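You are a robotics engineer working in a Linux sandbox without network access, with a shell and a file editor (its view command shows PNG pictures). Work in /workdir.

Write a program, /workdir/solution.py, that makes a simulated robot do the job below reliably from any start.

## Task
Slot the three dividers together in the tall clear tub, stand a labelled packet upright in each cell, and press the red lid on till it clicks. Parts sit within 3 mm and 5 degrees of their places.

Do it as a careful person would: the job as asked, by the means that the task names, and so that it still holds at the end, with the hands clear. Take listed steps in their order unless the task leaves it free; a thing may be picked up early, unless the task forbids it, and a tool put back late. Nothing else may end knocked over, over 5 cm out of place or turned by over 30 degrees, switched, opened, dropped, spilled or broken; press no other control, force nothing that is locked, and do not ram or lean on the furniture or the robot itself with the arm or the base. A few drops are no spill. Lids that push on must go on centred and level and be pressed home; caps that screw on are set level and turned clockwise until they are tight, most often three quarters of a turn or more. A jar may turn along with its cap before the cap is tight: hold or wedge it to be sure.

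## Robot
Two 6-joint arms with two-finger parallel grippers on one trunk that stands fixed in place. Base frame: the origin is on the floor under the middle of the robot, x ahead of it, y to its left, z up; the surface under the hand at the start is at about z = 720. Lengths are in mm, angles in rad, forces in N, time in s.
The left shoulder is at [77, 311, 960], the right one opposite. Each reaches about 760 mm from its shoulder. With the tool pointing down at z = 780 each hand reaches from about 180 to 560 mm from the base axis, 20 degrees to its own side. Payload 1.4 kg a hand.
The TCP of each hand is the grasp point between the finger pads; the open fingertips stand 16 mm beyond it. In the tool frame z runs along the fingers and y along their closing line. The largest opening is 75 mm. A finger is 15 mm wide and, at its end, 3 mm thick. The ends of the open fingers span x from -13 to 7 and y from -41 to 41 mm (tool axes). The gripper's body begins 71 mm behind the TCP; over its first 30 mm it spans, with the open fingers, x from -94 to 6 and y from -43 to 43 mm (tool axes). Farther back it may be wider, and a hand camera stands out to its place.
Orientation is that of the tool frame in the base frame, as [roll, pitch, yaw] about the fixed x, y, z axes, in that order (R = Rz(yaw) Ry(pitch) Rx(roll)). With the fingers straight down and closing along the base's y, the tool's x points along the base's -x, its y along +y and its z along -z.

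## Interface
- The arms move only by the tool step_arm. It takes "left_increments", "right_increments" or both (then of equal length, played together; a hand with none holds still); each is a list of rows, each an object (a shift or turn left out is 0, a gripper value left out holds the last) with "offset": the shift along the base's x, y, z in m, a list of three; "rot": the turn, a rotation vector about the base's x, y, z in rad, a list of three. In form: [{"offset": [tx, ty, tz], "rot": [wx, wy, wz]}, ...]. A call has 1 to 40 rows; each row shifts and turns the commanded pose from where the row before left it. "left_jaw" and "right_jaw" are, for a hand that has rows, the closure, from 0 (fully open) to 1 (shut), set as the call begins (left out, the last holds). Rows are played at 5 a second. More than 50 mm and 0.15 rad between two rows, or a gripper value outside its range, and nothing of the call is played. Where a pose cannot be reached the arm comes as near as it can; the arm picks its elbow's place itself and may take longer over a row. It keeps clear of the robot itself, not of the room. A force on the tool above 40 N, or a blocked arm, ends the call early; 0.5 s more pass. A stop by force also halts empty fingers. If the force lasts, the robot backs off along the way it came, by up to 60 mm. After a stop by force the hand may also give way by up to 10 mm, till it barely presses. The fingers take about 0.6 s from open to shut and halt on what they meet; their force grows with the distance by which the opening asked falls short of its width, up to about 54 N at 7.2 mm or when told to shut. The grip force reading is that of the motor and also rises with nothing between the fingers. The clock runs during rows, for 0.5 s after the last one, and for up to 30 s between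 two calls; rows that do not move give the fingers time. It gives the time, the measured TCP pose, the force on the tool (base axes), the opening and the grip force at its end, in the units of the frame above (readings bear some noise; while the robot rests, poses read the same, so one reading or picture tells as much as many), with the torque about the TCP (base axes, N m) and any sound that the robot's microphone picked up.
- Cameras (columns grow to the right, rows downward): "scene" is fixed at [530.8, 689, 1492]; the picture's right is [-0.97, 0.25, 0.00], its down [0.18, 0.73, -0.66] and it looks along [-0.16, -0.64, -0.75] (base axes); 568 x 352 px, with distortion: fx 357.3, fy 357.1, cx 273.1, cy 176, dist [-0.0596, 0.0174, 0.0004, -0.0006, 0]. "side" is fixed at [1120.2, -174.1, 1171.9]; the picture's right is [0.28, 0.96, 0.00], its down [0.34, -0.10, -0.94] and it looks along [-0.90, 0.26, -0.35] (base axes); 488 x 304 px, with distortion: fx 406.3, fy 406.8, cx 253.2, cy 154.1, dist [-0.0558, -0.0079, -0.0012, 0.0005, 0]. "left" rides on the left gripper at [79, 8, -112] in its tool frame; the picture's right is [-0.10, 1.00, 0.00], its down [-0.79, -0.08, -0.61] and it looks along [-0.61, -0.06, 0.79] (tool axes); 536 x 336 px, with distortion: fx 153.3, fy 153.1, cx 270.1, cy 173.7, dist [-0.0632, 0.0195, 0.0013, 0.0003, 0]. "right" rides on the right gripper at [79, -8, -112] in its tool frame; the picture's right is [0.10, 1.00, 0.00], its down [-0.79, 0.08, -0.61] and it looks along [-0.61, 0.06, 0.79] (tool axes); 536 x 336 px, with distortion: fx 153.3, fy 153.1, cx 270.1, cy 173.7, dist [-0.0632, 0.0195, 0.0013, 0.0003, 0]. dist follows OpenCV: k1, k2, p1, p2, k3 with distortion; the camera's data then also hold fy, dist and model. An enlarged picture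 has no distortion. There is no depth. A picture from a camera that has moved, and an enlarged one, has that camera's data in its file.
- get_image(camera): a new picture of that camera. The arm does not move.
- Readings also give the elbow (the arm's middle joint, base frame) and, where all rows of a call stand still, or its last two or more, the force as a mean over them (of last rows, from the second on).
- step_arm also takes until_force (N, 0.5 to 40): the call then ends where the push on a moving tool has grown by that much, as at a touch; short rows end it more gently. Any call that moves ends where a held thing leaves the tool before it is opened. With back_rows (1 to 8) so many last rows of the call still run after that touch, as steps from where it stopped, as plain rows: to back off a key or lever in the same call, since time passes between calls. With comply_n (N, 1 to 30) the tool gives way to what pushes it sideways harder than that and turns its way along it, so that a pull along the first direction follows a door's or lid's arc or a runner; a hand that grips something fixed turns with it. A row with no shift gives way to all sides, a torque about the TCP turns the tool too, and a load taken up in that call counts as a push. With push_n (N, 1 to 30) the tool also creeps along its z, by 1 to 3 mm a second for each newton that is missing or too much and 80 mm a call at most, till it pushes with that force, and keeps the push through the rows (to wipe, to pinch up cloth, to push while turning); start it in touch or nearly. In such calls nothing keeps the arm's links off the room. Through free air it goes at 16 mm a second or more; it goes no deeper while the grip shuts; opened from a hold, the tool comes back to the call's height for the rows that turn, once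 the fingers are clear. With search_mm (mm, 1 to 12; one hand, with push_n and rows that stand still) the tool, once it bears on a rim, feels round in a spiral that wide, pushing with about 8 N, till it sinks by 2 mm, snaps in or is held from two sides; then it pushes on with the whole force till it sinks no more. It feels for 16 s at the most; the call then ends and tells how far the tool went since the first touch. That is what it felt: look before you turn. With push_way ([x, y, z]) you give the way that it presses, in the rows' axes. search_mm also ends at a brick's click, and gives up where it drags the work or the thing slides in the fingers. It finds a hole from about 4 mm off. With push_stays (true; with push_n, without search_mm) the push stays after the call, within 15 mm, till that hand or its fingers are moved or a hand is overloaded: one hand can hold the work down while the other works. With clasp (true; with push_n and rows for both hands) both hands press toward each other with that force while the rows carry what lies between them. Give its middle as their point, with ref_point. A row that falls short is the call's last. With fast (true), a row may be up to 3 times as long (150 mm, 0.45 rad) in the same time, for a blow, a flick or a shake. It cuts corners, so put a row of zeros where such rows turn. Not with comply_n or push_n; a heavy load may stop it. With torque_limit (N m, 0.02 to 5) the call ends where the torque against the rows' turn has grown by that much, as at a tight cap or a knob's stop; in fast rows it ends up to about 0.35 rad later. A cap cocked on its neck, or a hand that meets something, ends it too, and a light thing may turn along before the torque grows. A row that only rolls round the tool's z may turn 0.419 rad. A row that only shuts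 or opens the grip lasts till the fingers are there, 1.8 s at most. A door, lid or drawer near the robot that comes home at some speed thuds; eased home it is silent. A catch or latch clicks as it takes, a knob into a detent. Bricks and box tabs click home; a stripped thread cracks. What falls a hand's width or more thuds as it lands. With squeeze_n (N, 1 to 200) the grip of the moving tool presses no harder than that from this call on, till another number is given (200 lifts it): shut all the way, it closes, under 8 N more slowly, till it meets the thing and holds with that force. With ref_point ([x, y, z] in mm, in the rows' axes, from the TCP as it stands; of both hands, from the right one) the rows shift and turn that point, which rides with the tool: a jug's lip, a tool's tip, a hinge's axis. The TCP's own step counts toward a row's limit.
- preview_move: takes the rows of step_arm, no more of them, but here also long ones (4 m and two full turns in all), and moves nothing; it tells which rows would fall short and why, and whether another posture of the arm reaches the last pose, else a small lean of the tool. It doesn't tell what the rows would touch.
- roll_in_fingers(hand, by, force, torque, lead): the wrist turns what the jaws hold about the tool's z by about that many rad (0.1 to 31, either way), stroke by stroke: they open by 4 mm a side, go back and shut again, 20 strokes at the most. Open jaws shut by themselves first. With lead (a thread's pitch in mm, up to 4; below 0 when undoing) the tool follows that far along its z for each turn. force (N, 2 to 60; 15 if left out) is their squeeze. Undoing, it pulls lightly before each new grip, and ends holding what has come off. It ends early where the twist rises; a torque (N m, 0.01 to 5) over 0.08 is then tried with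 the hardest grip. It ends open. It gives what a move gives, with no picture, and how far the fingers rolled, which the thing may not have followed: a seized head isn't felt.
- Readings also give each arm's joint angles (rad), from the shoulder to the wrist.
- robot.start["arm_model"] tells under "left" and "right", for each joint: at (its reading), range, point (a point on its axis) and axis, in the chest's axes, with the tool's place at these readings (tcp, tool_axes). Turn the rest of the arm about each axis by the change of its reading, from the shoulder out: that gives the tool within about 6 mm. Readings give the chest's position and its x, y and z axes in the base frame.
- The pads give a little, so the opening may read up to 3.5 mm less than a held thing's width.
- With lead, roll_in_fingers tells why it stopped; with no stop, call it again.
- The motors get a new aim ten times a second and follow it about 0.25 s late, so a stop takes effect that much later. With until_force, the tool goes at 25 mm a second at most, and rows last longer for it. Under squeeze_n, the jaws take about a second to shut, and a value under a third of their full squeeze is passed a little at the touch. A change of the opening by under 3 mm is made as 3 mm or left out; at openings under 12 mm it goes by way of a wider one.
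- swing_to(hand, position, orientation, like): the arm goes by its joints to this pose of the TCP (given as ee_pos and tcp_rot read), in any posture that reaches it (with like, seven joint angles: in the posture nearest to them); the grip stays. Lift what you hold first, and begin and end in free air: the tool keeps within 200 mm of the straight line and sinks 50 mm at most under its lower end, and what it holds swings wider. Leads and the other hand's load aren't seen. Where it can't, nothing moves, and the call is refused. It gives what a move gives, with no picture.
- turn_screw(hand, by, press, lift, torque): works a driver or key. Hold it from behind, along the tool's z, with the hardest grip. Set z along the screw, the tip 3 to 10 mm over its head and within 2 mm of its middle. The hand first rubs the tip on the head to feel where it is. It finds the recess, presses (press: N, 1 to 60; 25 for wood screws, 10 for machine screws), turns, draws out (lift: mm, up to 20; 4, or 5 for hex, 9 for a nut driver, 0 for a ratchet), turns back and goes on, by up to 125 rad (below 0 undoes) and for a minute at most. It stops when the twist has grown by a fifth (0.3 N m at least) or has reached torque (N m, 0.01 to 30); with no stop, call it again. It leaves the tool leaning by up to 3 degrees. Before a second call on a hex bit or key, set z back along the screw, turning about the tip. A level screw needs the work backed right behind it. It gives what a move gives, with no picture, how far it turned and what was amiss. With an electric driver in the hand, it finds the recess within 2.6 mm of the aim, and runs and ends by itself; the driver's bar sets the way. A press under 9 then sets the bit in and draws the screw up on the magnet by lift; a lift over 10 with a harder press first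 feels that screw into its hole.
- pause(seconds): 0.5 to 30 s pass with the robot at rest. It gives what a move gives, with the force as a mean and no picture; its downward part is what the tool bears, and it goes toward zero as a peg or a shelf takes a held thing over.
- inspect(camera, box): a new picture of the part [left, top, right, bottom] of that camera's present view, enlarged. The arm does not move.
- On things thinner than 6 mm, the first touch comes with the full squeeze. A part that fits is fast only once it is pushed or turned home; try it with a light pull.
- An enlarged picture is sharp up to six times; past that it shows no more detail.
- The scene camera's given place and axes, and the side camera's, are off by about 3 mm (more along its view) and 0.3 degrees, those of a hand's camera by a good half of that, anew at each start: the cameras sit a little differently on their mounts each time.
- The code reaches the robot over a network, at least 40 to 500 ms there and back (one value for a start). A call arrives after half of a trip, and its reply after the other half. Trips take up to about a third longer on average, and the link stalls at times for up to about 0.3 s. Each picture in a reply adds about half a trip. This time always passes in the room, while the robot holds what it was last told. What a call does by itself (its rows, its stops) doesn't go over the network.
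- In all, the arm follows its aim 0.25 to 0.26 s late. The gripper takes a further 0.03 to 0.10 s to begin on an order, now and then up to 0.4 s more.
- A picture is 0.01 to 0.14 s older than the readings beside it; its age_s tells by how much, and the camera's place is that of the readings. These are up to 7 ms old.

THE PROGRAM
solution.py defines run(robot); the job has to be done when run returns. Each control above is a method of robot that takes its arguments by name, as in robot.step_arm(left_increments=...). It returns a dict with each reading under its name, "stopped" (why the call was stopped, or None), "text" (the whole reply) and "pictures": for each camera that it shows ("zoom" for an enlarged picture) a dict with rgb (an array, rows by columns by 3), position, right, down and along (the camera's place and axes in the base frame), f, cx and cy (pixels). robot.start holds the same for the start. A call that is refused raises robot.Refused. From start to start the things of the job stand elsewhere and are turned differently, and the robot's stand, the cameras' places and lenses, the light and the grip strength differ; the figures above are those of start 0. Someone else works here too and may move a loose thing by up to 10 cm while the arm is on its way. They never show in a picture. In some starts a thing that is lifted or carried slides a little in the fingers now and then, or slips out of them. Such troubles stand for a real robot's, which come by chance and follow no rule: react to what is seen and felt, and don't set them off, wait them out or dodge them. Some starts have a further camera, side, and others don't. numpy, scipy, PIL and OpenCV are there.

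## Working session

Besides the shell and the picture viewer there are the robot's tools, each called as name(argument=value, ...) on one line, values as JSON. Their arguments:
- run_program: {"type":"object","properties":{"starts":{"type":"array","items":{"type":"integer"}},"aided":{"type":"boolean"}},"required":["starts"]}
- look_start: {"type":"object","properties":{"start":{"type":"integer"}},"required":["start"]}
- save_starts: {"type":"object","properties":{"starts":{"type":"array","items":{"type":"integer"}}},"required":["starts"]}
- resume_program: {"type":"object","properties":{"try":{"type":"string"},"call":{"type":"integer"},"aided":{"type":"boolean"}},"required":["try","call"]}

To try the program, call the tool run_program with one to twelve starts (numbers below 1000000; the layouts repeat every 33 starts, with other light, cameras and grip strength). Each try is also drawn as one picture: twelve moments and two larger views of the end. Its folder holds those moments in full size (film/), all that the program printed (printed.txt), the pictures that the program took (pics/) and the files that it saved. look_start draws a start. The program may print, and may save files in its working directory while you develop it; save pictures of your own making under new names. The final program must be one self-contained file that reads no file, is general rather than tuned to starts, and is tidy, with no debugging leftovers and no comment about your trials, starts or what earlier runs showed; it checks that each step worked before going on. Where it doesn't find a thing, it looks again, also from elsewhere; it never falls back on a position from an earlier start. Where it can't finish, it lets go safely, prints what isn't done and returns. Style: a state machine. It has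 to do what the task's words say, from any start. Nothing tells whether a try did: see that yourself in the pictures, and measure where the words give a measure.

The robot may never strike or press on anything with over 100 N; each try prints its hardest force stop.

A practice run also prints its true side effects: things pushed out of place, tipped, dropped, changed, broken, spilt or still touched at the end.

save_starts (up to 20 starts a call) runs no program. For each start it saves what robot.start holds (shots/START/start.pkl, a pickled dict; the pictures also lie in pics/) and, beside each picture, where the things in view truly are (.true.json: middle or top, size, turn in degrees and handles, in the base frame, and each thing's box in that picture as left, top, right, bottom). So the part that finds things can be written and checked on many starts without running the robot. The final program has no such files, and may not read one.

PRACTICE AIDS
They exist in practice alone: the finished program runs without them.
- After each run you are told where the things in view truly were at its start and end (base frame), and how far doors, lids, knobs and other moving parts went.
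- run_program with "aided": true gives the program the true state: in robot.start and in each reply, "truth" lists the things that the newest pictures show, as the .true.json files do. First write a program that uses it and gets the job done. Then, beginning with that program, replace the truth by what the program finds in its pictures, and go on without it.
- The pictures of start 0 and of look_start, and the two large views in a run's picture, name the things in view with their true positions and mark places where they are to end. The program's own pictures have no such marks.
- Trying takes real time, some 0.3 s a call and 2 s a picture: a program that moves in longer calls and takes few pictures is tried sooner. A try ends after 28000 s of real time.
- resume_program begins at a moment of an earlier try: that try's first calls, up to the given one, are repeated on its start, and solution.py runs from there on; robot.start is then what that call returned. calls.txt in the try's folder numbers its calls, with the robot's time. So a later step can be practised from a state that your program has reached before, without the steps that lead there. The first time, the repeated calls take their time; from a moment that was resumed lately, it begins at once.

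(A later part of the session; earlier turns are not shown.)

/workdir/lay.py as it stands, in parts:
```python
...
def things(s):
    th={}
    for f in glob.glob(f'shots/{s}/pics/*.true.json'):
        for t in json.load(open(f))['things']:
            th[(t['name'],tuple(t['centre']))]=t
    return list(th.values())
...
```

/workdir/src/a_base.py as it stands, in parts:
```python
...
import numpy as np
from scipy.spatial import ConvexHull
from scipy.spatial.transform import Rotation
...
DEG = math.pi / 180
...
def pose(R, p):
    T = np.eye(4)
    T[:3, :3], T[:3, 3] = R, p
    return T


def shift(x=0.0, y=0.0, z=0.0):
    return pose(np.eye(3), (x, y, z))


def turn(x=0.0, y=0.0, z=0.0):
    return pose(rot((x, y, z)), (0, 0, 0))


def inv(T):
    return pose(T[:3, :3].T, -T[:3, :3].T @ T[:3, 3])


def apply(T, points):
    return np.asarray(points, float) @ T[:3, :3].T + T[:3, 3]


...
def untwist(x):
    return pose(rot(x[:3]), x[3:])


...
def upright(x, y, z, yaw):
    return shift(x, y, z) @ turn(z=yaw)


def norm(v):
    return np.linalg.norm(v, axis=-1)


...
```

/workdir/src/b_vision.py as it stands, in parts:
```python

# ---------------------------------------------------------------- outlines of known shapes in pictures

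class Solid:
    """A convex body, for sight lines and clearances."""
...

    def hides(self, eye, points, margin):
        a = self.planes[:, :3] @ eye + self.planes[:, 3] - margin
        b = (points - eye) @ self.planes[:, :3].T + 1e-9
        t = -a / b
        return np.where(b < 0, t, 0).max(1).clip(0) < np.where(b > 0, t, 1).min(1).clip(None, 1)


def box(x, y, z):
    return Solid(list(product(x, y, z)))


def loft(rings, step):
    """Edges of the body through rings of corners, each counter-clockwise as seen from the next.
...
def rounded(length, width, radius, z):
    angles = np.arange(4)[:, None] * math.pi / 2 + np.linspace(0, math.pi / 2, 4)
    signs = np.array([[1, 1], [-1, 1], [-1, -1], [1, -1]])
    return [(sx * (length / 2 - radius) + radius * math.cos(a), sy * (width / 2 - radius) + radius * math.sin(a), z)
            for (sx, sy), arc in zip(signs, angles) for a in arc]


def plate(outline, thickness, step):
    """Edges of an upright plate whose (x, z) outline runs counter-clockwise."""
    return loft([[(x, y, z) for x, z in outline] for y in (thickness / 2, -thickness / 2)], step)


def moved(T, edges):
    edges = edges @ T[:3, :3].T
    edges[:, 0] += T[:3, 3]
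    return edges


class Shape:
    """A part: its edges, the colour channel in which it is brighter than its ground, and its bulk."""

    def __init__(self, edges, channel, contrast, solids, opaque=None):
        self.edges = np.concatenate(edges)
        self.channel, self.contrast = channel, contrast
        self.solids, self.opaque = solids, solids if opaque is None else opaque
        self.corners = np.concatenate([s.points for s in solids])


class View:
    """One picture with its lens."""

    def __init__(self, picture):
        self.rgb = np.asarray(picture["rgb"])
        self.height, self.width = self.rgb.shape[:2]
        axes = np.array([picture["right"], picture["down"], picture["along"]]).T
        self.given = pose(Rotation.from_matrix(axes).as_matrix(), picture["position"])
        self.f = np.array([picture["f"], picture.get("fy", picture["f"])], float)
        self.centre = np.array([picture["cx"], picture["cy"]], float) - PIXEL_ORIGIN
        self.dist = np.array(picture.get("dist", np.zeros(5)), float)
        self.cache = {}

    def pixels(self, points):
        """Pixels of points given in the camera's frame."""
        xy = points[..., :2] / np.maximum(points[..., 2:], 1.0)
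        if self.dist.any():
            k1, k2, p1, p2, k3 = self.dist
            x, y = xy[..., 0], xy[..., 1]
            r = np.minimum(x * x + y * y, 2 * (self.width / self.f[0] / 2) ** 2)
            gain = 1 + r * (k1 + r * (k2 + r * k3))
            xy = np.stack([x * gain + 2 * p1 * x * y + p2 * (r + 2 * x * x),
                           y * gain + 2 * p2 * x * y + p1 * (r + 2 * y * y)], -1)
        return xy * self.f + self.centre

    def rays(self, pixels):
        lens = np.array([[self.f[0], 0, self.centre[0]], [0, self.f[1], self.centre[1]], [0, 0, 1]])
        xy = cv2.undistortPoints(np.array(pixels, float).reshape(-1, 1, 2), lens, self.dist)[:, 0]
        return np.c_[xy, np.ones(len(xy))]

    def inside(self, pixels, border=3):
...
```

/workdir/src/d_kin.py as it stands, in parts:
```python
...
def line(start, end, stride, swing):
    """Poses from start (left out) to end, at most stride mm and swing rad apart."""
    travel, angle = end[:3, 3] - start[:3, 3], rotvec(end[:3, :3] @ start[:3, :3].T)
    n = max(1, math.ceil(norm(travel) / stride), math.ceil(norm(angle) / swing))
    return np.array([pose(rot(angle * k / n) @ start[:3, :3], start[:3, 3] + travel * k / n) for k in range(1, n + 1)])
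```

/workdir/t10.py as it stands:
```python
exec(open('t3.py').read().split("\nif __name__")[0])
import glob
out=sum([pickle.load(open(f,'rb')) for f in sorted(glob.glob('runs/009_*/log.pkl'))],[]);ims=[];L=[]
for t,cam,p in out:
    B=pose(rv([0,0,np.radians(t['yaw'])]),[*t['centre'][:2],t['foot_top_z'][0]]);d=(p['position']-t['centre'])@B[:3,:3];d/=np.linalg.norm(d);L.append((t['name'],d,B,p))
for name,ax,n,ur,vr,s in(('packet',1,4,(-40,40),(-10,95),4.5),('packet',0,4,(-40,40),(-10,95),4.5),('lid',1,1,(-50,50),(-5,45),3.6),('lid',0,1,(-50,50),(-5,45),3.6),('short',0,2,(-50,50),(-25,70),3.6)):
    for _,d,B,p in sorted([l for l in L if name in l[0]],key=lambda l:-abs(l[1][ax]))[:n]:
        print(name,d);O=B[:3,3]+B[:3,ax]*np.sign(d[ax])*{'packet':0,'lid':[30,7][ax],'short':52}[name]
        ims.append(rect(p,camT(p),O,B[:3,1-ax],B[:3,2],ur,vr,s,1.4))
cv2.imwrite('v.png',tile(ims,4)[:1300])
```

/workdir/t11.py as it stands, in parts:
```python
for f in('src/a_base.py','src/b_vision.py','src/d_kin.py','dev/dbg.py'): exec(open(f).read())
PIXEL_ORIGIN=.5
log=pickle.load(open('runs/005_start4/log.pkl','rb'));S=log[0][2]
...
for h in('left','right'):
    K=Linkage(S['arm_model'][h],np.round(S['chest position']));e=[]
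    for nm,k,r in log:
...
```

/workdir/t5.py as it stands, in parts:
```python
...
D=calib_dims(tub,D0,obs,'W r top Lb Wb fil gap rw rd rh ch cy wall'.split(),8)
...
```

View /workdir/v.png

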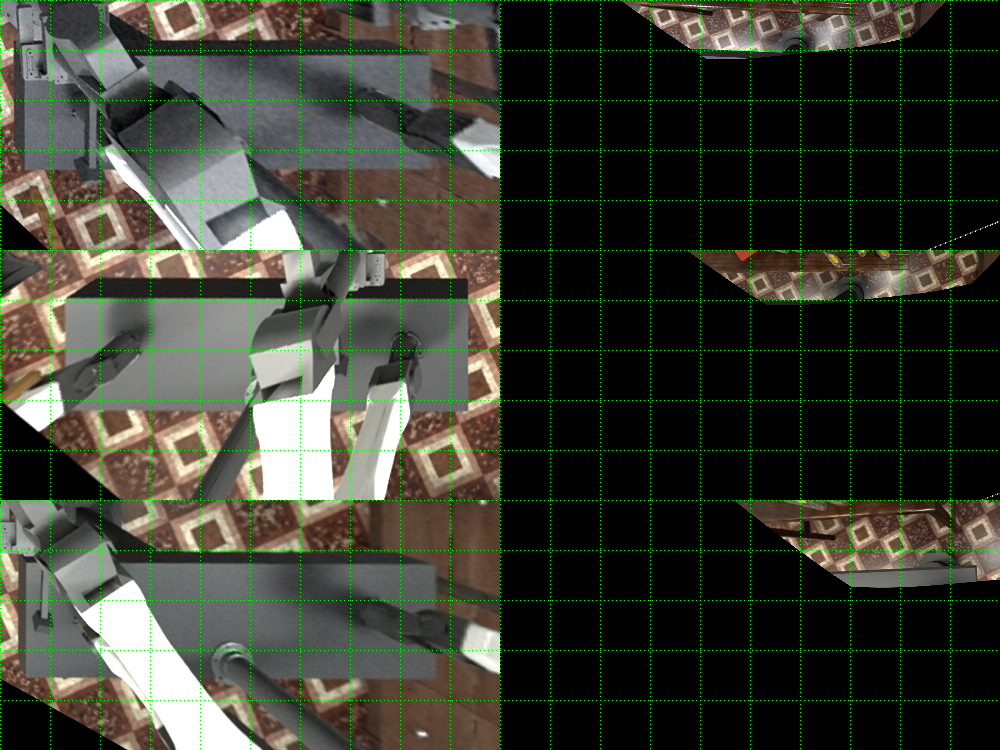

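```bash
cd /workdir && mkdir -p old && cp src/b_vision.py old/ && mv t1.py t2.py t3.py t5.py t7.py t8.py t9.py t10.py t11.py t4.py t6.py m?.png mont.py summ.* cal.pkl old/ && python3 - <<'E'
s=open('src/b_vision.py').read()
head=s[:s.index('class Shape:')].replace('outlines of known shapes in pictures','shapes')
open('src/b_shapes.py','w').write(head+'''class Shape:
    """A part's edges, the colour channel in which it is brighter than its ground, and its bulk.

    Its origin is the middle of its foot and x its length; half a turn about z leaves it the same.
    """

    def __init__(self, edges, channel, contrast, size, opaque):
        self.edges, self.channel, self.contrast = np.concatenate(edges), channel, contrast
        self.length, self.width, self.height = size
        self.bulk, self.opaque = centred(*size), opaque


def centred(length, width, top, bottom=0):
    return box((-length / 2, length / 2), (-width / 2, width / 2), (bottom, top))


TABLE = 720
HALF_TURNS = [np.eye(4), turn(z=math.pi)]
FLOOR, CHANNEL, RIB_TOP = 3, 19.5, 79


def tub_shape():
    edges, ribs = [loft([rounded(142, 116, 5.7, 0), rounded(146, 120, 7.7, 3.7), rounded(146, 120, 7.7, 99.7)], 7)], []
    section = [(2.3, FLOOR), (5.2, FLOOR), (5.2, RIB_TOP), (2.3, RIB_TOP - 5)]
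    rib = plate(section, 5, 7)
    channels = [shift(y=54.5)] + [shift(67.5, y) @ turn(z=math.pi / 2) for y in (-CHANNEL, CHANNEL)]
    for side, channel, cheek in product(HALF_TURNS, channels, HALF_TURNS):
        T = side @ channel @ cheek
        edges.append(moved(T, rib[rib[:, 0, 2] > FLOOR + 1]))
        ribs.append(Solid(apply(T, [(x, y, z) for x, z in section for y in (-2.5, 2.5)])))
    return Shape(edges, "pale", 8, (146, 120, 100), ribs)


def divider_shape(length, lower_slots, upper_slots):
    def side(slots):
        notch = [(-4, 0), (-2.1, 3), (-2.1, 32), (2.1, 32), (2.1, 3), (4, 0)]
        return ([(3 - length / 2, 0)] + [(s + x, z) for s in slots for x, z in notch]
                + [(length / 2 - 3, 0), (length / 2, 3)])

    outline = side(lower_slots) + [(-x, 64 - z) for x, z in side(upper_slots)]
    return Shape([plate(outline, 3, 6)], "pale", 20, (length, 3, 64), [centred(length, 3, 61, 3), centred(length - 6, 3, 64)])


def packet_shape(w=35, zt=68.2, yt=2.7, zb=49.5, yb=9.5):
    corners = np.array([(-w / 2, -yb, zb), (w / 2, -yb, zb), (w / 2, -yt, zt), (-w / 2, -yt, zt)])
    label = loft([corners + (0, 0.02, 0), corners], 4)
    pouch = Solid([(x, s * y, z) for x in (-26, 26) for s in (-1, 1) for y, z in ((9, 0), (12, 20), (11.5, 38), (yb, zb), (1.2, 72))])
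    return Shape([moved(T, label) for T in HALF_TURNS], "yellow", 30, (58, 25, 88), [pouch])


def lid_shape(L=154, W=128, r=11, H=14, c=1.5):
    slab = [rounded(L, W, r, 0), rounded(L, W, r, H - c), rounded(L - 2 * c, W - 2 * c, r - c, H)]
    return Shape([loft(slab, 7)], "red", 30, (154, 128, 32), [Solid(np.concatenate(slab)), centred(70, 14, 32)])


TUB, PACKET, LID = tub_shape(), packet_shape(), lid_shape()
SHORT, LONG = divider_shape(112, [], [-CHANNEL, CHANNEL]), divider_shape(138, [0], [])
''')
E
rm src/b_vision.py
sed -i 's/^from scipy.spatial import ConvexHull/from scipy.linalg import block_diag\nfrom scipy.spatial import ConvexHull/' src/a_base.py
cat > src/c_vision.py <<'E'


# ---------------------------------------------------------------- what is believed of poses

def doubt(spread, pivot=(0, 0, 0)):
    """Covariance of a pose that may turn about pivot and shift by spread (deg, mm, in its own axes)."""
    root = np.diag(np.repeat(spread, 6 // len(spread)) * np.repeat([DEG, 1], 3))
    root[3:, :3] = np.cross(pivot, root[:3, :3]).T
    return root @ root.T


class Belief:
    """One Gaussian over the errors of all things, cameras and arms."""

    def __init__(self):
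        self.mean, self.covariance, self.anchors = np.zeros(0), np.zeros((0, 0)), {}

    def extend(self, covariance):
        span = slice(len(self.mean), len(self.mean) + len(covariance))
        self.mean = np.r_[self.mean, np.zeros(len(covariance))]
        self.covariance = block_diag(self.covariance, covariance)
        return span

    def fade(self, span, keep, fresh):
        self.mean[span] *= keep
        self.covariance[span] *= keep
        self.covariance[:, span] *= keep
        self.covariance[span, span] += fresh

    def save(self):
        return self.mean.copy(), self.covariance.copy(), dict(self.anchors)

    def restore(self, saved):
        self.mean, self.covariance, self.anchors = (part.copy() for part in saved)


class Frame:
    """An uncertain pose that rides on a parent frame, or on the robot's base."""

    basis = np.eye(6)

    def __init__(self, belief, T, spread, parent=None):
        self.belief, self.span = belief, belief.extend(np.zeros((6, 6)))
        self.put(T, doubt(spread), parent)

    def put(self, local, covariance, parent=None):
        self.belief.anchors[self] = parent, local
        self.belief.fade(self.span, 0, covariance)

    def loosen(self, covariance):
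        self.belief.fade(self.span, 1, covariance)

    @property
    def parent(self):
        return self.belief.anchors[self][0]

    @property
    def local(self):
        return self.belief.anchors[self][1] @ untwist(self.belief.mean[self.span])

    @property
    def T(self):
        return self.parent.T @ self.local if self.parent else self.local


def motion(frame, into):
    """The matrix that turns a change of the belief into the frame's twist, in the axes of into."""
    M = np.zeros((6, len(frame.belief.mean)))
    while frame:
        A = inv(into) @ frame.T
        spin, slide = A[:3, :3] @ frame.basis.reshape(2, 3, -1)
        M[:, frame.span] = np.r_[spin, slide + np.cross(A[:3, 3], spin.T).T]
        frame = frame.parent
    return M


# ---------------------------------------------------------------- outlines in pictures

def camera_pose(picture):
    axes = np.array([picture["right"], picture["down"], picture["along"]]).T
    return pose(Rotation.from_matrix(axes).as_matrix(), picture["position"])


class View:
    """An enlarged picture and the frame of the camera that took it."""

    def __init__(self, picture, camera):
        self.rgb, self.camera = np.asarray(picture["rgb"]), camera
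        self.last = np.array(self.rgb.shape[1::-1], np.float32) - 1
        self.f, self.centre = float(picture["f"]), np.array([picture["cx"], picture["cy"]], np.float32) - 0.5
        self.cache = {}

    def pixels(self, points):
        return points[..., :2] * (self.f / np.maximum(points[..., 2:], 1)) + self.centre

    def inside(self, pixels):
        within = (pixels > 3) & (pixels < self.last - 3)
        return within[..., 0] & within[..., 1]

    def drift(self, points, directions):
        """How far the points' pixels go along the directions for a twist in the camera's frame."""
        depth = points[:, 2:]
        push = np.c_[directions, -(directions * points[:, :2] / depth).sum(1)] * self.f / depth
        return np.c_[np.cross(points, push), push]

    def channel(self, name):
        if name not in self.cache:
            r, g, b = cv2.split(cv2.GaussianBlur(self.rgb.astype(np.float32), (0, 0), 0.7))
            self.cache[name] = {"pale": 0.45 * g + 0.55 * b, "red": r - np.maximum(g, b),
                                "yellow": np.minimum(r, g) - b}[name]
        return self.cache[name]

    def sample(self, name, pixels):
        flat = pixels.reshape(len(pixels), -1, 2).astype(np.float32)
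        values = cv2.remap(self.channel(name), flat, None, cv2.INTER_LINEAR, borderMode=cv2.BORDER_REPLICATE)
        return values.reshape(pixels.shape[:-1])

    def responses(self, shape, reach):
        """For 24 directions, how clearly (of 255) the shape's channel falls that way near each pixel."""
        key = shape.channel, shape.contrast, reach
        if key in self.cache:
            return self.cache[key]
        if reach:
            disc = cv2.getStructuringElement(cv2.MORPH_ELLIPSE, (2 * reach + 1,) * 2)
            maps = [cv2.blur(cv2.dilate(m, disc), (2 * reach - 1,) * 2) for m in self.responses(shape, 0)]
        else:
            y, x = np.mgrid[-7:8, -7:8]
            maps = []
            for a in np.arange(12) * math.pi / 12:
                across, along = x * math.cos(a) + y * math.sin(a), y * math.cos(a) - x * math.sin(a)
                kernel = -across * np.exp(-across ** 2 / 1.6 - along ** 2 / 24)
                maps.append(cv2.filter2D(self.channel(shape.channel), -1, kernel / kernel.clip(0).sum()))
            maps = np.array(maps + [-m for m in maps])
            maps = 255 * (maps / shape.contrast).clip(0, 1) * (maps > 0.8 * maps.max(0))
        return self.cache.setdefault(key, np.array(maps, np.uint8))

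    def score(self, shape, pixels, run, normal, reach):
        """How much of an outline lies near edges, beyond chance, for each of many sets of its pixels."""
        maps = self.responses(shape, reach)
        way = np.round(np.arctan2(normal[:, 1], normal[:, 0]) / (math.pi / 12)).astype(np.int32) % 24
        whole = (pixels + 0.5).astype(np.int32)
        value = maps.take((way * maps.shape[1] + whole[..., 1]) * maps.shape[2] + whole[..., 0], mode="clip")
        return ((value * np.float32(1 / 255) - CHANCE) * self.inside(pixels)) @ worth(run).astype(np.float32)


CHANCE = 0.25


def worth(run):
    return (norm(run) / 4).clip(0, 1)


class Sighting:
    """A thing in a view. Screens are (solids, frame) that may stand in the way."""

    def __init__(self, view, thing, screens=()):
        self.view, self.thing, self.screens = view, thing, list(screens)
        self.unhidden = thing.shape.edges
        self.length = self.matched = 0.0

    def cull(self):
        """Keeps the pieces of edge that nothing hides."""
        shape, eye, T = self.thing.shape, self.view.camera.T[:3, 3], self.thing.T
        keep = np.ones(len(shape.edges), bool)
        for solids, frame in [(shape.opaque, self.thing)] + self.screens:
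            S = inv(frame.T)
            keep &= ~hidden(solids, apply(S, eye), apply(S @ T, shape.edges[:, 0]), -0.3 if frame is self.thing else 1)
        self.unhidden = shape.edges[keep]

    def outline(self, most=None):
        """The pieces of outline in sight: place before the camera, pixel, half run and outward normal."""
        view, T = self.view, inv(self.view.camera.T) @ self.thing.T
        facing = np.einsum("nfk,nk->nf", self.unhidden[:, 2:], self.unhidden[:, 0] - inv(T)[:3, 3])
        edges = self.unhidden[facing[:, 0] * facing[:, 1] < 0]
        middle, half, first, second = moved(T, edges[::1 + len(edges) // most] if most else edges).transpose(1, 0, 2)
        pixel = view.pixels(middle)
        run = (view.pixels(middle + half) - view.pixels(middle - half)) / 2
        normal = run[:, ::-1] * [1, -1] / (norm(run)[:, None] + 1e-9)
        normal *= np.sign(((view.pixels(middle + 0.1 * (first + second)) - pixel) * normal).sum(1))[:, None]
        keep = (middle[:, 2] > 15) & (norm(run) > 0.4)
        return middle[keep], pixel[keep], run[keep], normal[keep]

    def motion(self):
        C = self.view.camera.T
        return motion(self.thing, C) - motion(self.view.camera, C)

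    def measure(self, reach):
        """Looks across the outline for edges: drift, offset (px) and weight of each piece."""
        outline = self.outline()
        place, pixel, run, normal = (part[self.view.inside(outline[1])] for part in outline)
        self.length, self.matched = worth(run).sum(), 0.0
        if not len(place):
            return np.zeros((0, 6)), np.zeros(0), np.zeros(0)
        steps = np.arange(-math.ceil(2 * reach) - 2, math.ceil(2 * reach) + 2.1, 0.5)
        grid = (pixel[:, None, None] + steps[:, None, None] * normal[:, None, None]
                + np.linspace(-0.85, 0.85, 7)[:, None] * run[:, None, None])
        profile = self.view.sample(self.thing.shape.channel, grid)
        falls = profile[:, :-4] - profile[:, 4:]
        fall, steps = falls.mean(2) - 0.5 * falls.std(2), steps[3:-3]
        before, here, after = fall[:, :-2], fall[:, 1:-1], fall[:, 2:]
        clear = np.where((here >= before) & (here > after), here.clip(0) / self.thing.shape.contrast, 0) ** 2
        clear = clear / (clear + 0.3)
        best = np.arange(len(place)), (clear * np.exp(-0.5 * (steps / reach) ** 2)).argmax(1)
        bend = np.minimum(before[best] - 2 * here[best] + after[best], -1e-6)
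        offset = steps[best[1]] + (0.25 * (before[best] - after[best]) / bend).clip(-0.25, 0.25)
        weight = worth(run) * clear[best]
        self.matched = weight @ np.exp(-0.5 * (offset / 1.5) ** 2)
        return self.view.drift(place, normal), offset, weight / (1 + (offset / reach) ** 2) ** 2


def support(sightings):
    """The share of the outlines that was found on edges."""
    return sum(s.matched for s in sightings) / (sum(s.length for s in sightings) + 1)


def merit(sightings):
    return sum(s.matched - CHANCE * s.length for s in sightings)


def fit(belief, sightings, start=0.0, reaches=(6, 4, 3, 2, 1.5, 1.2)):
    """Updates the belief so that the outlines lie on edges; returns its squared surprise at that."""
    prior, P = belief.mean, belief.covariance
    belief.mean = prior + start
    for s in sightings:
        s.cull()
    motions = [s.motion() for s in sightings]
    values, vectors = np.linalg.eigh(np.concatenate(motions) @ P @ np.concatenate(motions).T)
    root = P @ np.concatenate(motions).T @ (vectors[:, values > 1e-10] / np.sqrt(values[values > 1e-10]))
    for reach in reaches:
        drifts, offsets, weights = zip(*(s.measure(reach) for s in sightings))
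        J = np.concatenate([d @ (M @ root) for d, M in zip(drifts, motions)])
        offset = np.concatenate([o + d @ (M @ (belief.mean - prior)) for o, d, M in zip(offsets, drifts, motions)])
        w = weight = np.concatenate(weights) / max(1.0, reach / 2) ** 2
        for _ in range(4):
            remaining = np.linalg.inv(np.eye(J.shape[1]) + (J.T * w) @ J)
            step = remaining @ (J.T @ (w * offset))
            w = weight / (1 + ((offset - J @ step) / (0.5 * reach)) ** 2)
        belief.mean = prior + root @ step
    belief.covariance = P - root @ (np.eye(len(step)) - remaining) @ root.T
    for s in sightings:
        s.measure(reaches[-1])
    return step @ step


def guesses(belief, sightings, count=3):
    """Changes of the belief, drawn from its own spread, that bring the outlines nearest to edges."""
    values, vectors = np.linalg.eigh(belief.covariance)
    root, tests = vectors * np.sqrt(values.clip(0)), []
    for s in sightings:
        s.cull()
        place, pixel, run, normal = s.outline(90)
        if len(place):
            drift = np.stack([s.view.drift(place, np.tile(axis, (len(place), 1))) for axis in np.eye(2)], 1)
            tests.append((s, pixel, run, normal, drift @ (s.motion() @ root)))
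    if not tests:
        return []
    stacked = np.concatenate([test[-1] for test in tests])
    _, strength, ways = np.linalg.svd(stacked.reshape(-1, len(root)) / math.sqrt(len(stacked)), full_matrices=False)
    ways, strength = ways[strength > 0.7], strength[strength > 0.7]
    if norm(strength) < 2:
        return []
    random, best, scale = np.random.default_rng(0), np.zeros((1, len(ways))), 1.3
    for draws in (4000, 60, 60):
        tried = (best + scale * random.normal(size=(draws, *best.shape))).reshape(-1, len(ways)).astype(np.float32)
        reach, total = int(np.clip(scale * norm(strength) / 8, 1, 3)) * 2, -0.05 * (tried ** 2).sum(1)
        for s, pixel, run, normal, drift in tests:
            moves = tried @ (drift @ ways.T).reshape(-1, len(ways)).T.astype(np.float32)
            total += s.view.score(s.thing.shape, pixel.astype(np.float32) + moves.reshape(len(tried), -1, 2),
                                  run, normal, reach)
        best, scale = distinct(tried[np.argsort(-total)], strength, 0.3 * scale * norm(strength), 25), scale / 2.5
    return distinct(best, strength, 4, count) @ ways @ root.T


def distinct(rows, scale, apart, count):
    """The first rows that lie that far apart."""
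    kept = []
    while len(rows) and len(kept) < count:
        kept.append(rows[0])
        rows = rows[norm((rows - rows[0]) * scale) > apart]
    return np.array(kept)


def match(belief, sightings):
    """Fits the outlines from several beginnings and keeps the best fit."""
    prior, results = belief.save(), []
    for start in [0.0, *guesses(belief, sightings)]:
        surprise = fit(belief, sightings, start)
        results.append((merit(sightings) - 0.1 * surprise, belief.mean - prior[0]))
        belief.restore(prior)
    return fit(belief, sightings, max(results, key=lambda result: result[0])[1], (2, 1.5, 1.2))
E
python3 - <<'E'
s=open('/workdir/src/b_shapes.py').read()
a=s.index('    def hides(self');b=s.index('def box(')
s=s[:a].rstrip()+'''


def hidden(solids, eye, points, margin):
    """Which points the solids, grown by margin, hide from the eye."""
    result = np.zeros(len(points), bool)
    for solid in solids:
        near = solid.planes[:, :3] @ eye + solid.planes[:, 3] - margin
        rate = solid.planes[:, :3] @ (points - eye).T + 1e-9
        t = -near[:, None] / rate
        result |= np.where(rate < 0, t, 0).max(0).clip(0) < np.where(rate > 0, t, 1).min(0).clip(None, 1)
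    return result


'''+s[b:]
open('/workdir/src/b_shapes.py','w').write(s)
E
cat > dev/dbg.py <<'E'
import pickle,sys,time,glob
np.set_printoptions(precision=2,suppress=True,linewidth=200)
U=np.repeat([DEG,1],3)
def tile(ims,n,sc=1):
    h=max(i.shape[0] for i in ims);w=max(i.shape[1] for i in ims)
    ims=[np.pad(i,((0,h-i.shape[0]),(0,w-i.shape[1]),(0,0))) for i in ims]
    while len(ims)%n: ims.append(ims[0]*0)
    o=np.vstack([np.hstack(ims[i:i+n]) for i in range(0,len(ims),n)])
    return cv2.resize(o,None,fx=sc,fy=sc,interpolation=cv2.INTER_AREA if sc<1 else cv2.INTER_CUBIC) if sc!=1 else o
def draw(sightings,sc=1.0,gain=1.3,text='',view=None):
    im=cv2.resize(np.clip((view or sightings[0].view).rgb[...,::-1]*gain,0,255).astype(np.uint8),None,fx=sc,fy=sc,interpolation=cv2.INTER_CUBIC)
    for s in sightings:
        o=s.outline();_,px,run,n=[p[s.view.inside(o[1])] for p in o];_,off,w=s.measure(1.2)
        for p,r,o,ww in zip(px,run,off,w):
            l=min(1,np.linalg.norm(r)/4)
            a,b=[tuple(np.rint(((p+k*r+.5)*sc-.5)*16).astype(int).tolist()) for k in(-.3,.3)]
            cv2.line(im,a,b,(0,255,0) if ww/l>.3 else (255,0,255),1,cv2.LINE_AA,4)
    cv2.putText(im,text+' '+' '.join('%.2f'%support([s]) for s in sightings),(3,14),0,.45,(0,255,255))
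    return im
E
cat > dev/env.py <<'E'
import glob
for f in sorted(glob.glob('/workdir/src/*.py'))+['/workdir/dev/dbg.py']: exec(compile(open(f).read(),f,'exec'))
E
cat > t1.py <<'E'
exec(open('dev/env.py').read())
from scipy.spatial import cKDTree
SH={'yellow label packet':PACKET,'red tub lid':LID,'short divider':SHORT,'long divider':LONG,'tall clear tub':TUB}
from lay import things
sets=[]
for st in(3,8):
    B=Belief();out=pickle.load(open(f'runs/009_start{st}/log.pkl','rb'));cams={};th=[]
    for t in things(st):
        if t['name'] in SH:
            f=Frame(B,upright(*t['centre'][:2],t['foot_top_z'][0],t['yaw']*DEG),(.1,.1,.3,.3,.3,.1));f.shape=SH[t['name']];th.append(f)
    S=[]
    for t,c,p in out:
        if c not in cams: cams[c]=Frame(B,camera_pose(p),(.3,.3,.3,3,3,6))
        v=View(p,cams[c])
        for f in th:
            s=Sighting(v,f,[(g.shape.opaque,g) for g in th if g is not f]);s.cull();s.measure(1)
            if s.length>10:S.append(s)
    for c in cams:
        ss=[s for s in S if s.view.camera is cams[c]];t0=time.time();pr=B.save()
        match(B,[s for s in ss if s.thing.shape is LID]);match(B,[s for s in ss if s.thing.shape is PACKET]);d=B.mean-pr[0];B.restore(pr);fit(B,ss,d);d=B.mean-pr[0]
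        print(st,c,time.time()-t0,B.mean[cams[c].span]/U,np.array([support([s]) for s in ss]));sets.append((B,pr,d,ss));B.restore(pr)
def calib(build,D,old):
    base=[[s for s in ss if s.thing.shape is old] for _,_,_,ss in sets]
    def res(D,W=None):
        sh=build(**D);r=[]
        for (B,pr,d,ss),mine in zip(sets,base):
            for s in mine:s.thing.shape=sh
            B.restore(pr);su=fit(B,ss,d,(3,2,1.5,1.5));r.append(merit(ss)-.15*su)
        return sum(r)
    cur=res(D)
    for step in(.8,.4,.2):
      for rep in range(2):
        for k in D:
            for sg in(1,-1):
                n=0
                while 1:
                    E=dict(D,**{k:D[k]+sg*step});m=res(E)
                    if m>cur: cur,D=m,E;n+=1
                    else: break
                if n:break
      print(cur,{k:round(v,1) for k,v in D.items()},flush=True)
    res(D)
calib(packet_shape,dict(w=35, zt=68.2, yt=2.7, zb=49.5, yb=9.5),PACKET)
calib(lid_shape,dict(L=154, W=128, r=11, H=14, c=1.5),LID)
ims=[]
for B,pr,d,ss in sets[:2]:
    B.restore(pr);fit(B,ss,d)
    V=list(dict.fromkeys(s.view for s in ss))
    ims+=[draw([s for s in ss if s.view is v]) for v in(V[0],V[2],V[-1])]
cv2.imwrite('v.png',tile(ims,3))
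E
rm -f v.png; export OMP_NUM_THREADS=1 OPENBLAS_NUM_THREADS=1; time python3 t1.py
```

```text
3 scene 1.2718110084533691 [ 0.34  0.02  0.11 -0.86 -2.45 -3.42] [0.7  0.77 0.77 0.47 0.62 0.08 0.77 0.64 0.79 0.66 0.45 0.65 0.52 0.67 0.58 0.57 0.7  0.32 0.   0.4  0.75]
3 side 1.2254586219787598 [-0.1   0.15  0.05  2.65  0.55  3.1 ] [0.67 0.79 0.61 0.81 0.7  0.77 0.91 0.66 0.62 0.59 0.76 0.79 0.72 0.92 0.65 0.62 0.6  0.78 0.77 0.78 0.7  0.65 0.62 0.6  0.83 0.77 0.63 0.59 0.83 0.77 0.7  0.66 0.63 0.61 0.83 0.77 0.78 0.8  0.87
 0.9  0.64 0.62 0.78 0.2  0.49]
8 scene 1.2369403839111328 [ -0.12  -0.31   0.63   5.    -2.63 -16.84] [0.6  0.41 0.65 0.51 0.5  0.34 0.34 0.07 0.15 0.07 0.01 0.09 0.01 0.39 0.37 0.66 0.43 0.37 0.38 0.52 0.37 0.67]
8 side 1.123945713043213 [-0.08  0.04 -0.    2.91 -1.2  -4.95] [0.75 0.7  0.65 0.69 0.74 0.79 0.78 0.93 0.68 0.89 0.56 0.61 0.7  0.91 0.56 0.6  0.71 0.92 0.58 0.59 0.69 0.76 0.57 0.89 0.74 0.56 0.91 0.7  0.74 0.57 0.6  0.76]
2044.8408023233524 {'w': 35, 'zt': 67.4, 'yt': 2.7, 'zb': 49.5, 'yb': 9.5}
2053.676187819177 {'w': 34.6, 'zt': 67.4, 'yt': 2.7, 'zb': 49.5, 'yb': 9.5}
2053.83931551287 {'w': 34.6, 'zt': 67.6, 'yt': 2.7, 'zb': 49.5, 'yb': 9.5}
2068.090484480239 {'L': 154.8, 'W': 126.4, 'r': 10.2, 'H': 14, 'c': 1.5}
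2068.413571541735 {'L': 154.8, 'W': 126.4, 'r': 10.6, 'H': 14, 'c': 1.5}
2075.1638377172167 {'L': 154.8, 'W': 126.6, 'r': 10.6, 'H': 14, 'c': 1.5}
real	1m1.021s
user	1m0.356s
sys	0m0.580s
```

View /workdir/v.png

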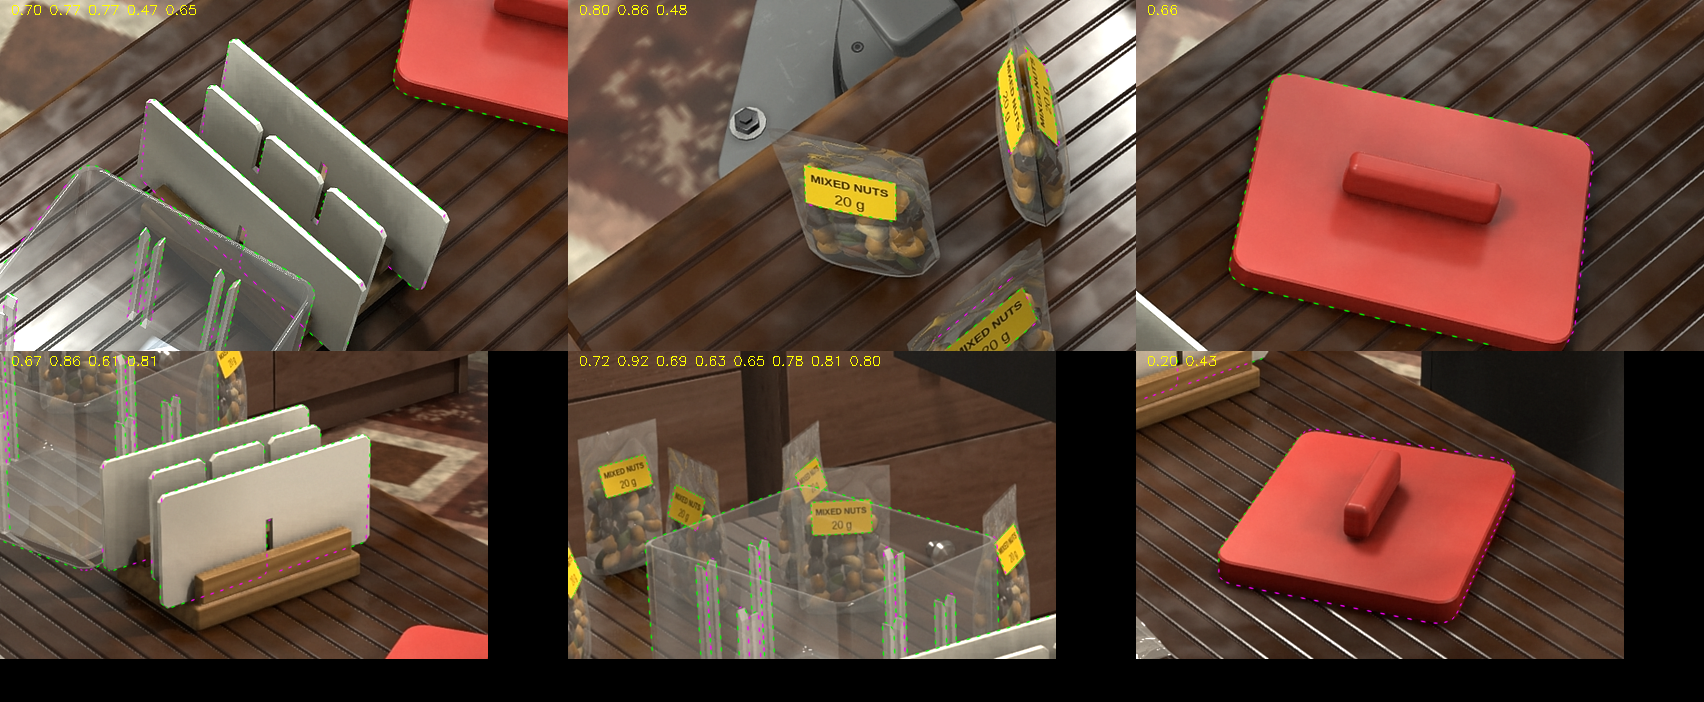

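```bash
cd /workdir && cat > t2.py <<'E'
exec(open('dev/env.py').read())
obs=[]
for f in glob.glob('runs/009_*/log.pkl'): obs+=[(t,p) for t,c,p in pickle.load(open(f,'rb')) if 'lid' in t['name']]
for f in glob.glob('runs/005_*/log.pkl'):
    log=pickle.load(open(f,'rb'));t=[t for t in log[0][2]['truth'] if 'red' in t['name']][0]
    Z=[r['pictures']['zoom'] for n,k,r in log if n=='inspect'];obs+=[(t,Z[2]),(t,Z[6])]
def run(D,full=False):
    sh=lid_shape(**D);tot=0
    for o in O:
        B,pr,s=o[:3];s.thing.shape=sh;B.restore(pr)
        if full: match(B,[s]);o[3]=B.mean-pr[0]
        else: fit(B,[s],o[3],(3,2,1.5,1.2))
        tot+=merit([s])
    return tot
O=[]
for t,p in obs:
    B=Belief();f=Frame(B,upright(*t['centre'][:2],t['foot_top_z'][0],t['yaw']*DEG),(.2+t['tilt'],.2+t['tilt'],.4,1,1,1));f.shape=LID
    s=Sighting(View(p,Frame(B,camera_pose(p),(.3,.3,.3,3,3,5))),f);O.append([B,B.save(),s,0])
from scipy.optimize import minimize
K='L W r H c'.split()
for x0 in([154,128,11,12,1],[153,127,11,12,1.5],[154,128,11,10,1]):
    run(dict(zip(K,x0)),True)
    r=minimize(lambda x:-run(dict(zip(K,x))),x0,method='Nelder-Mead',options=dict(maxfev=150,initial_simplex=np.r_[[x0],x0+np.eye(5)*.7]))
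    print(r.x,r.fun,np.array([support([o[2]]) for o in O]),np.array([o[0].mean[11] for o in O]))
cv2.imwrite('v.png',tile([draw([o[2]]) for o in O[:6]],3,.8))
E
rm -f v.png; export OMP_NUM_THREADS=1 OPENBLAS_NUM_THREADS=1; time python3 t2.py
```

```text
[154.04 127.73  10.71  12.1    1.03] -357.0370200019148 [0.77 0.66 0.79 0.7  0.75 0.78 0.79 0.36 0.69 0.65] [-1.72  5.16 -0.43 -8.62 -1.33  0.33  1.29  1.06  1.06 -1.99]
[153.55 127.41  10.57  12.31   1.18] -356.9962461100991 [0.78 0.66 0.79 0.7  0.76 0.78 0.79 0.36 0.69 0.65] [ 1.28  7.05  2.49 -7.86  0.96  1.72  3.45  3.64  3.43 -0.63]
[153.56 127.55  10.62  12.53   1.5 ] -357.07857814053114 [0.78 0.66 0.79 0.7  0.76 0.78 0.78 0.36 0.69 0.65] [ 1.29  6.6   2.61 -7.4   0.96  1.35  2.66  3.58  3.46 -0.79]
real	0m23.969s
user	0m23.600s
sys	0m0.300s
```

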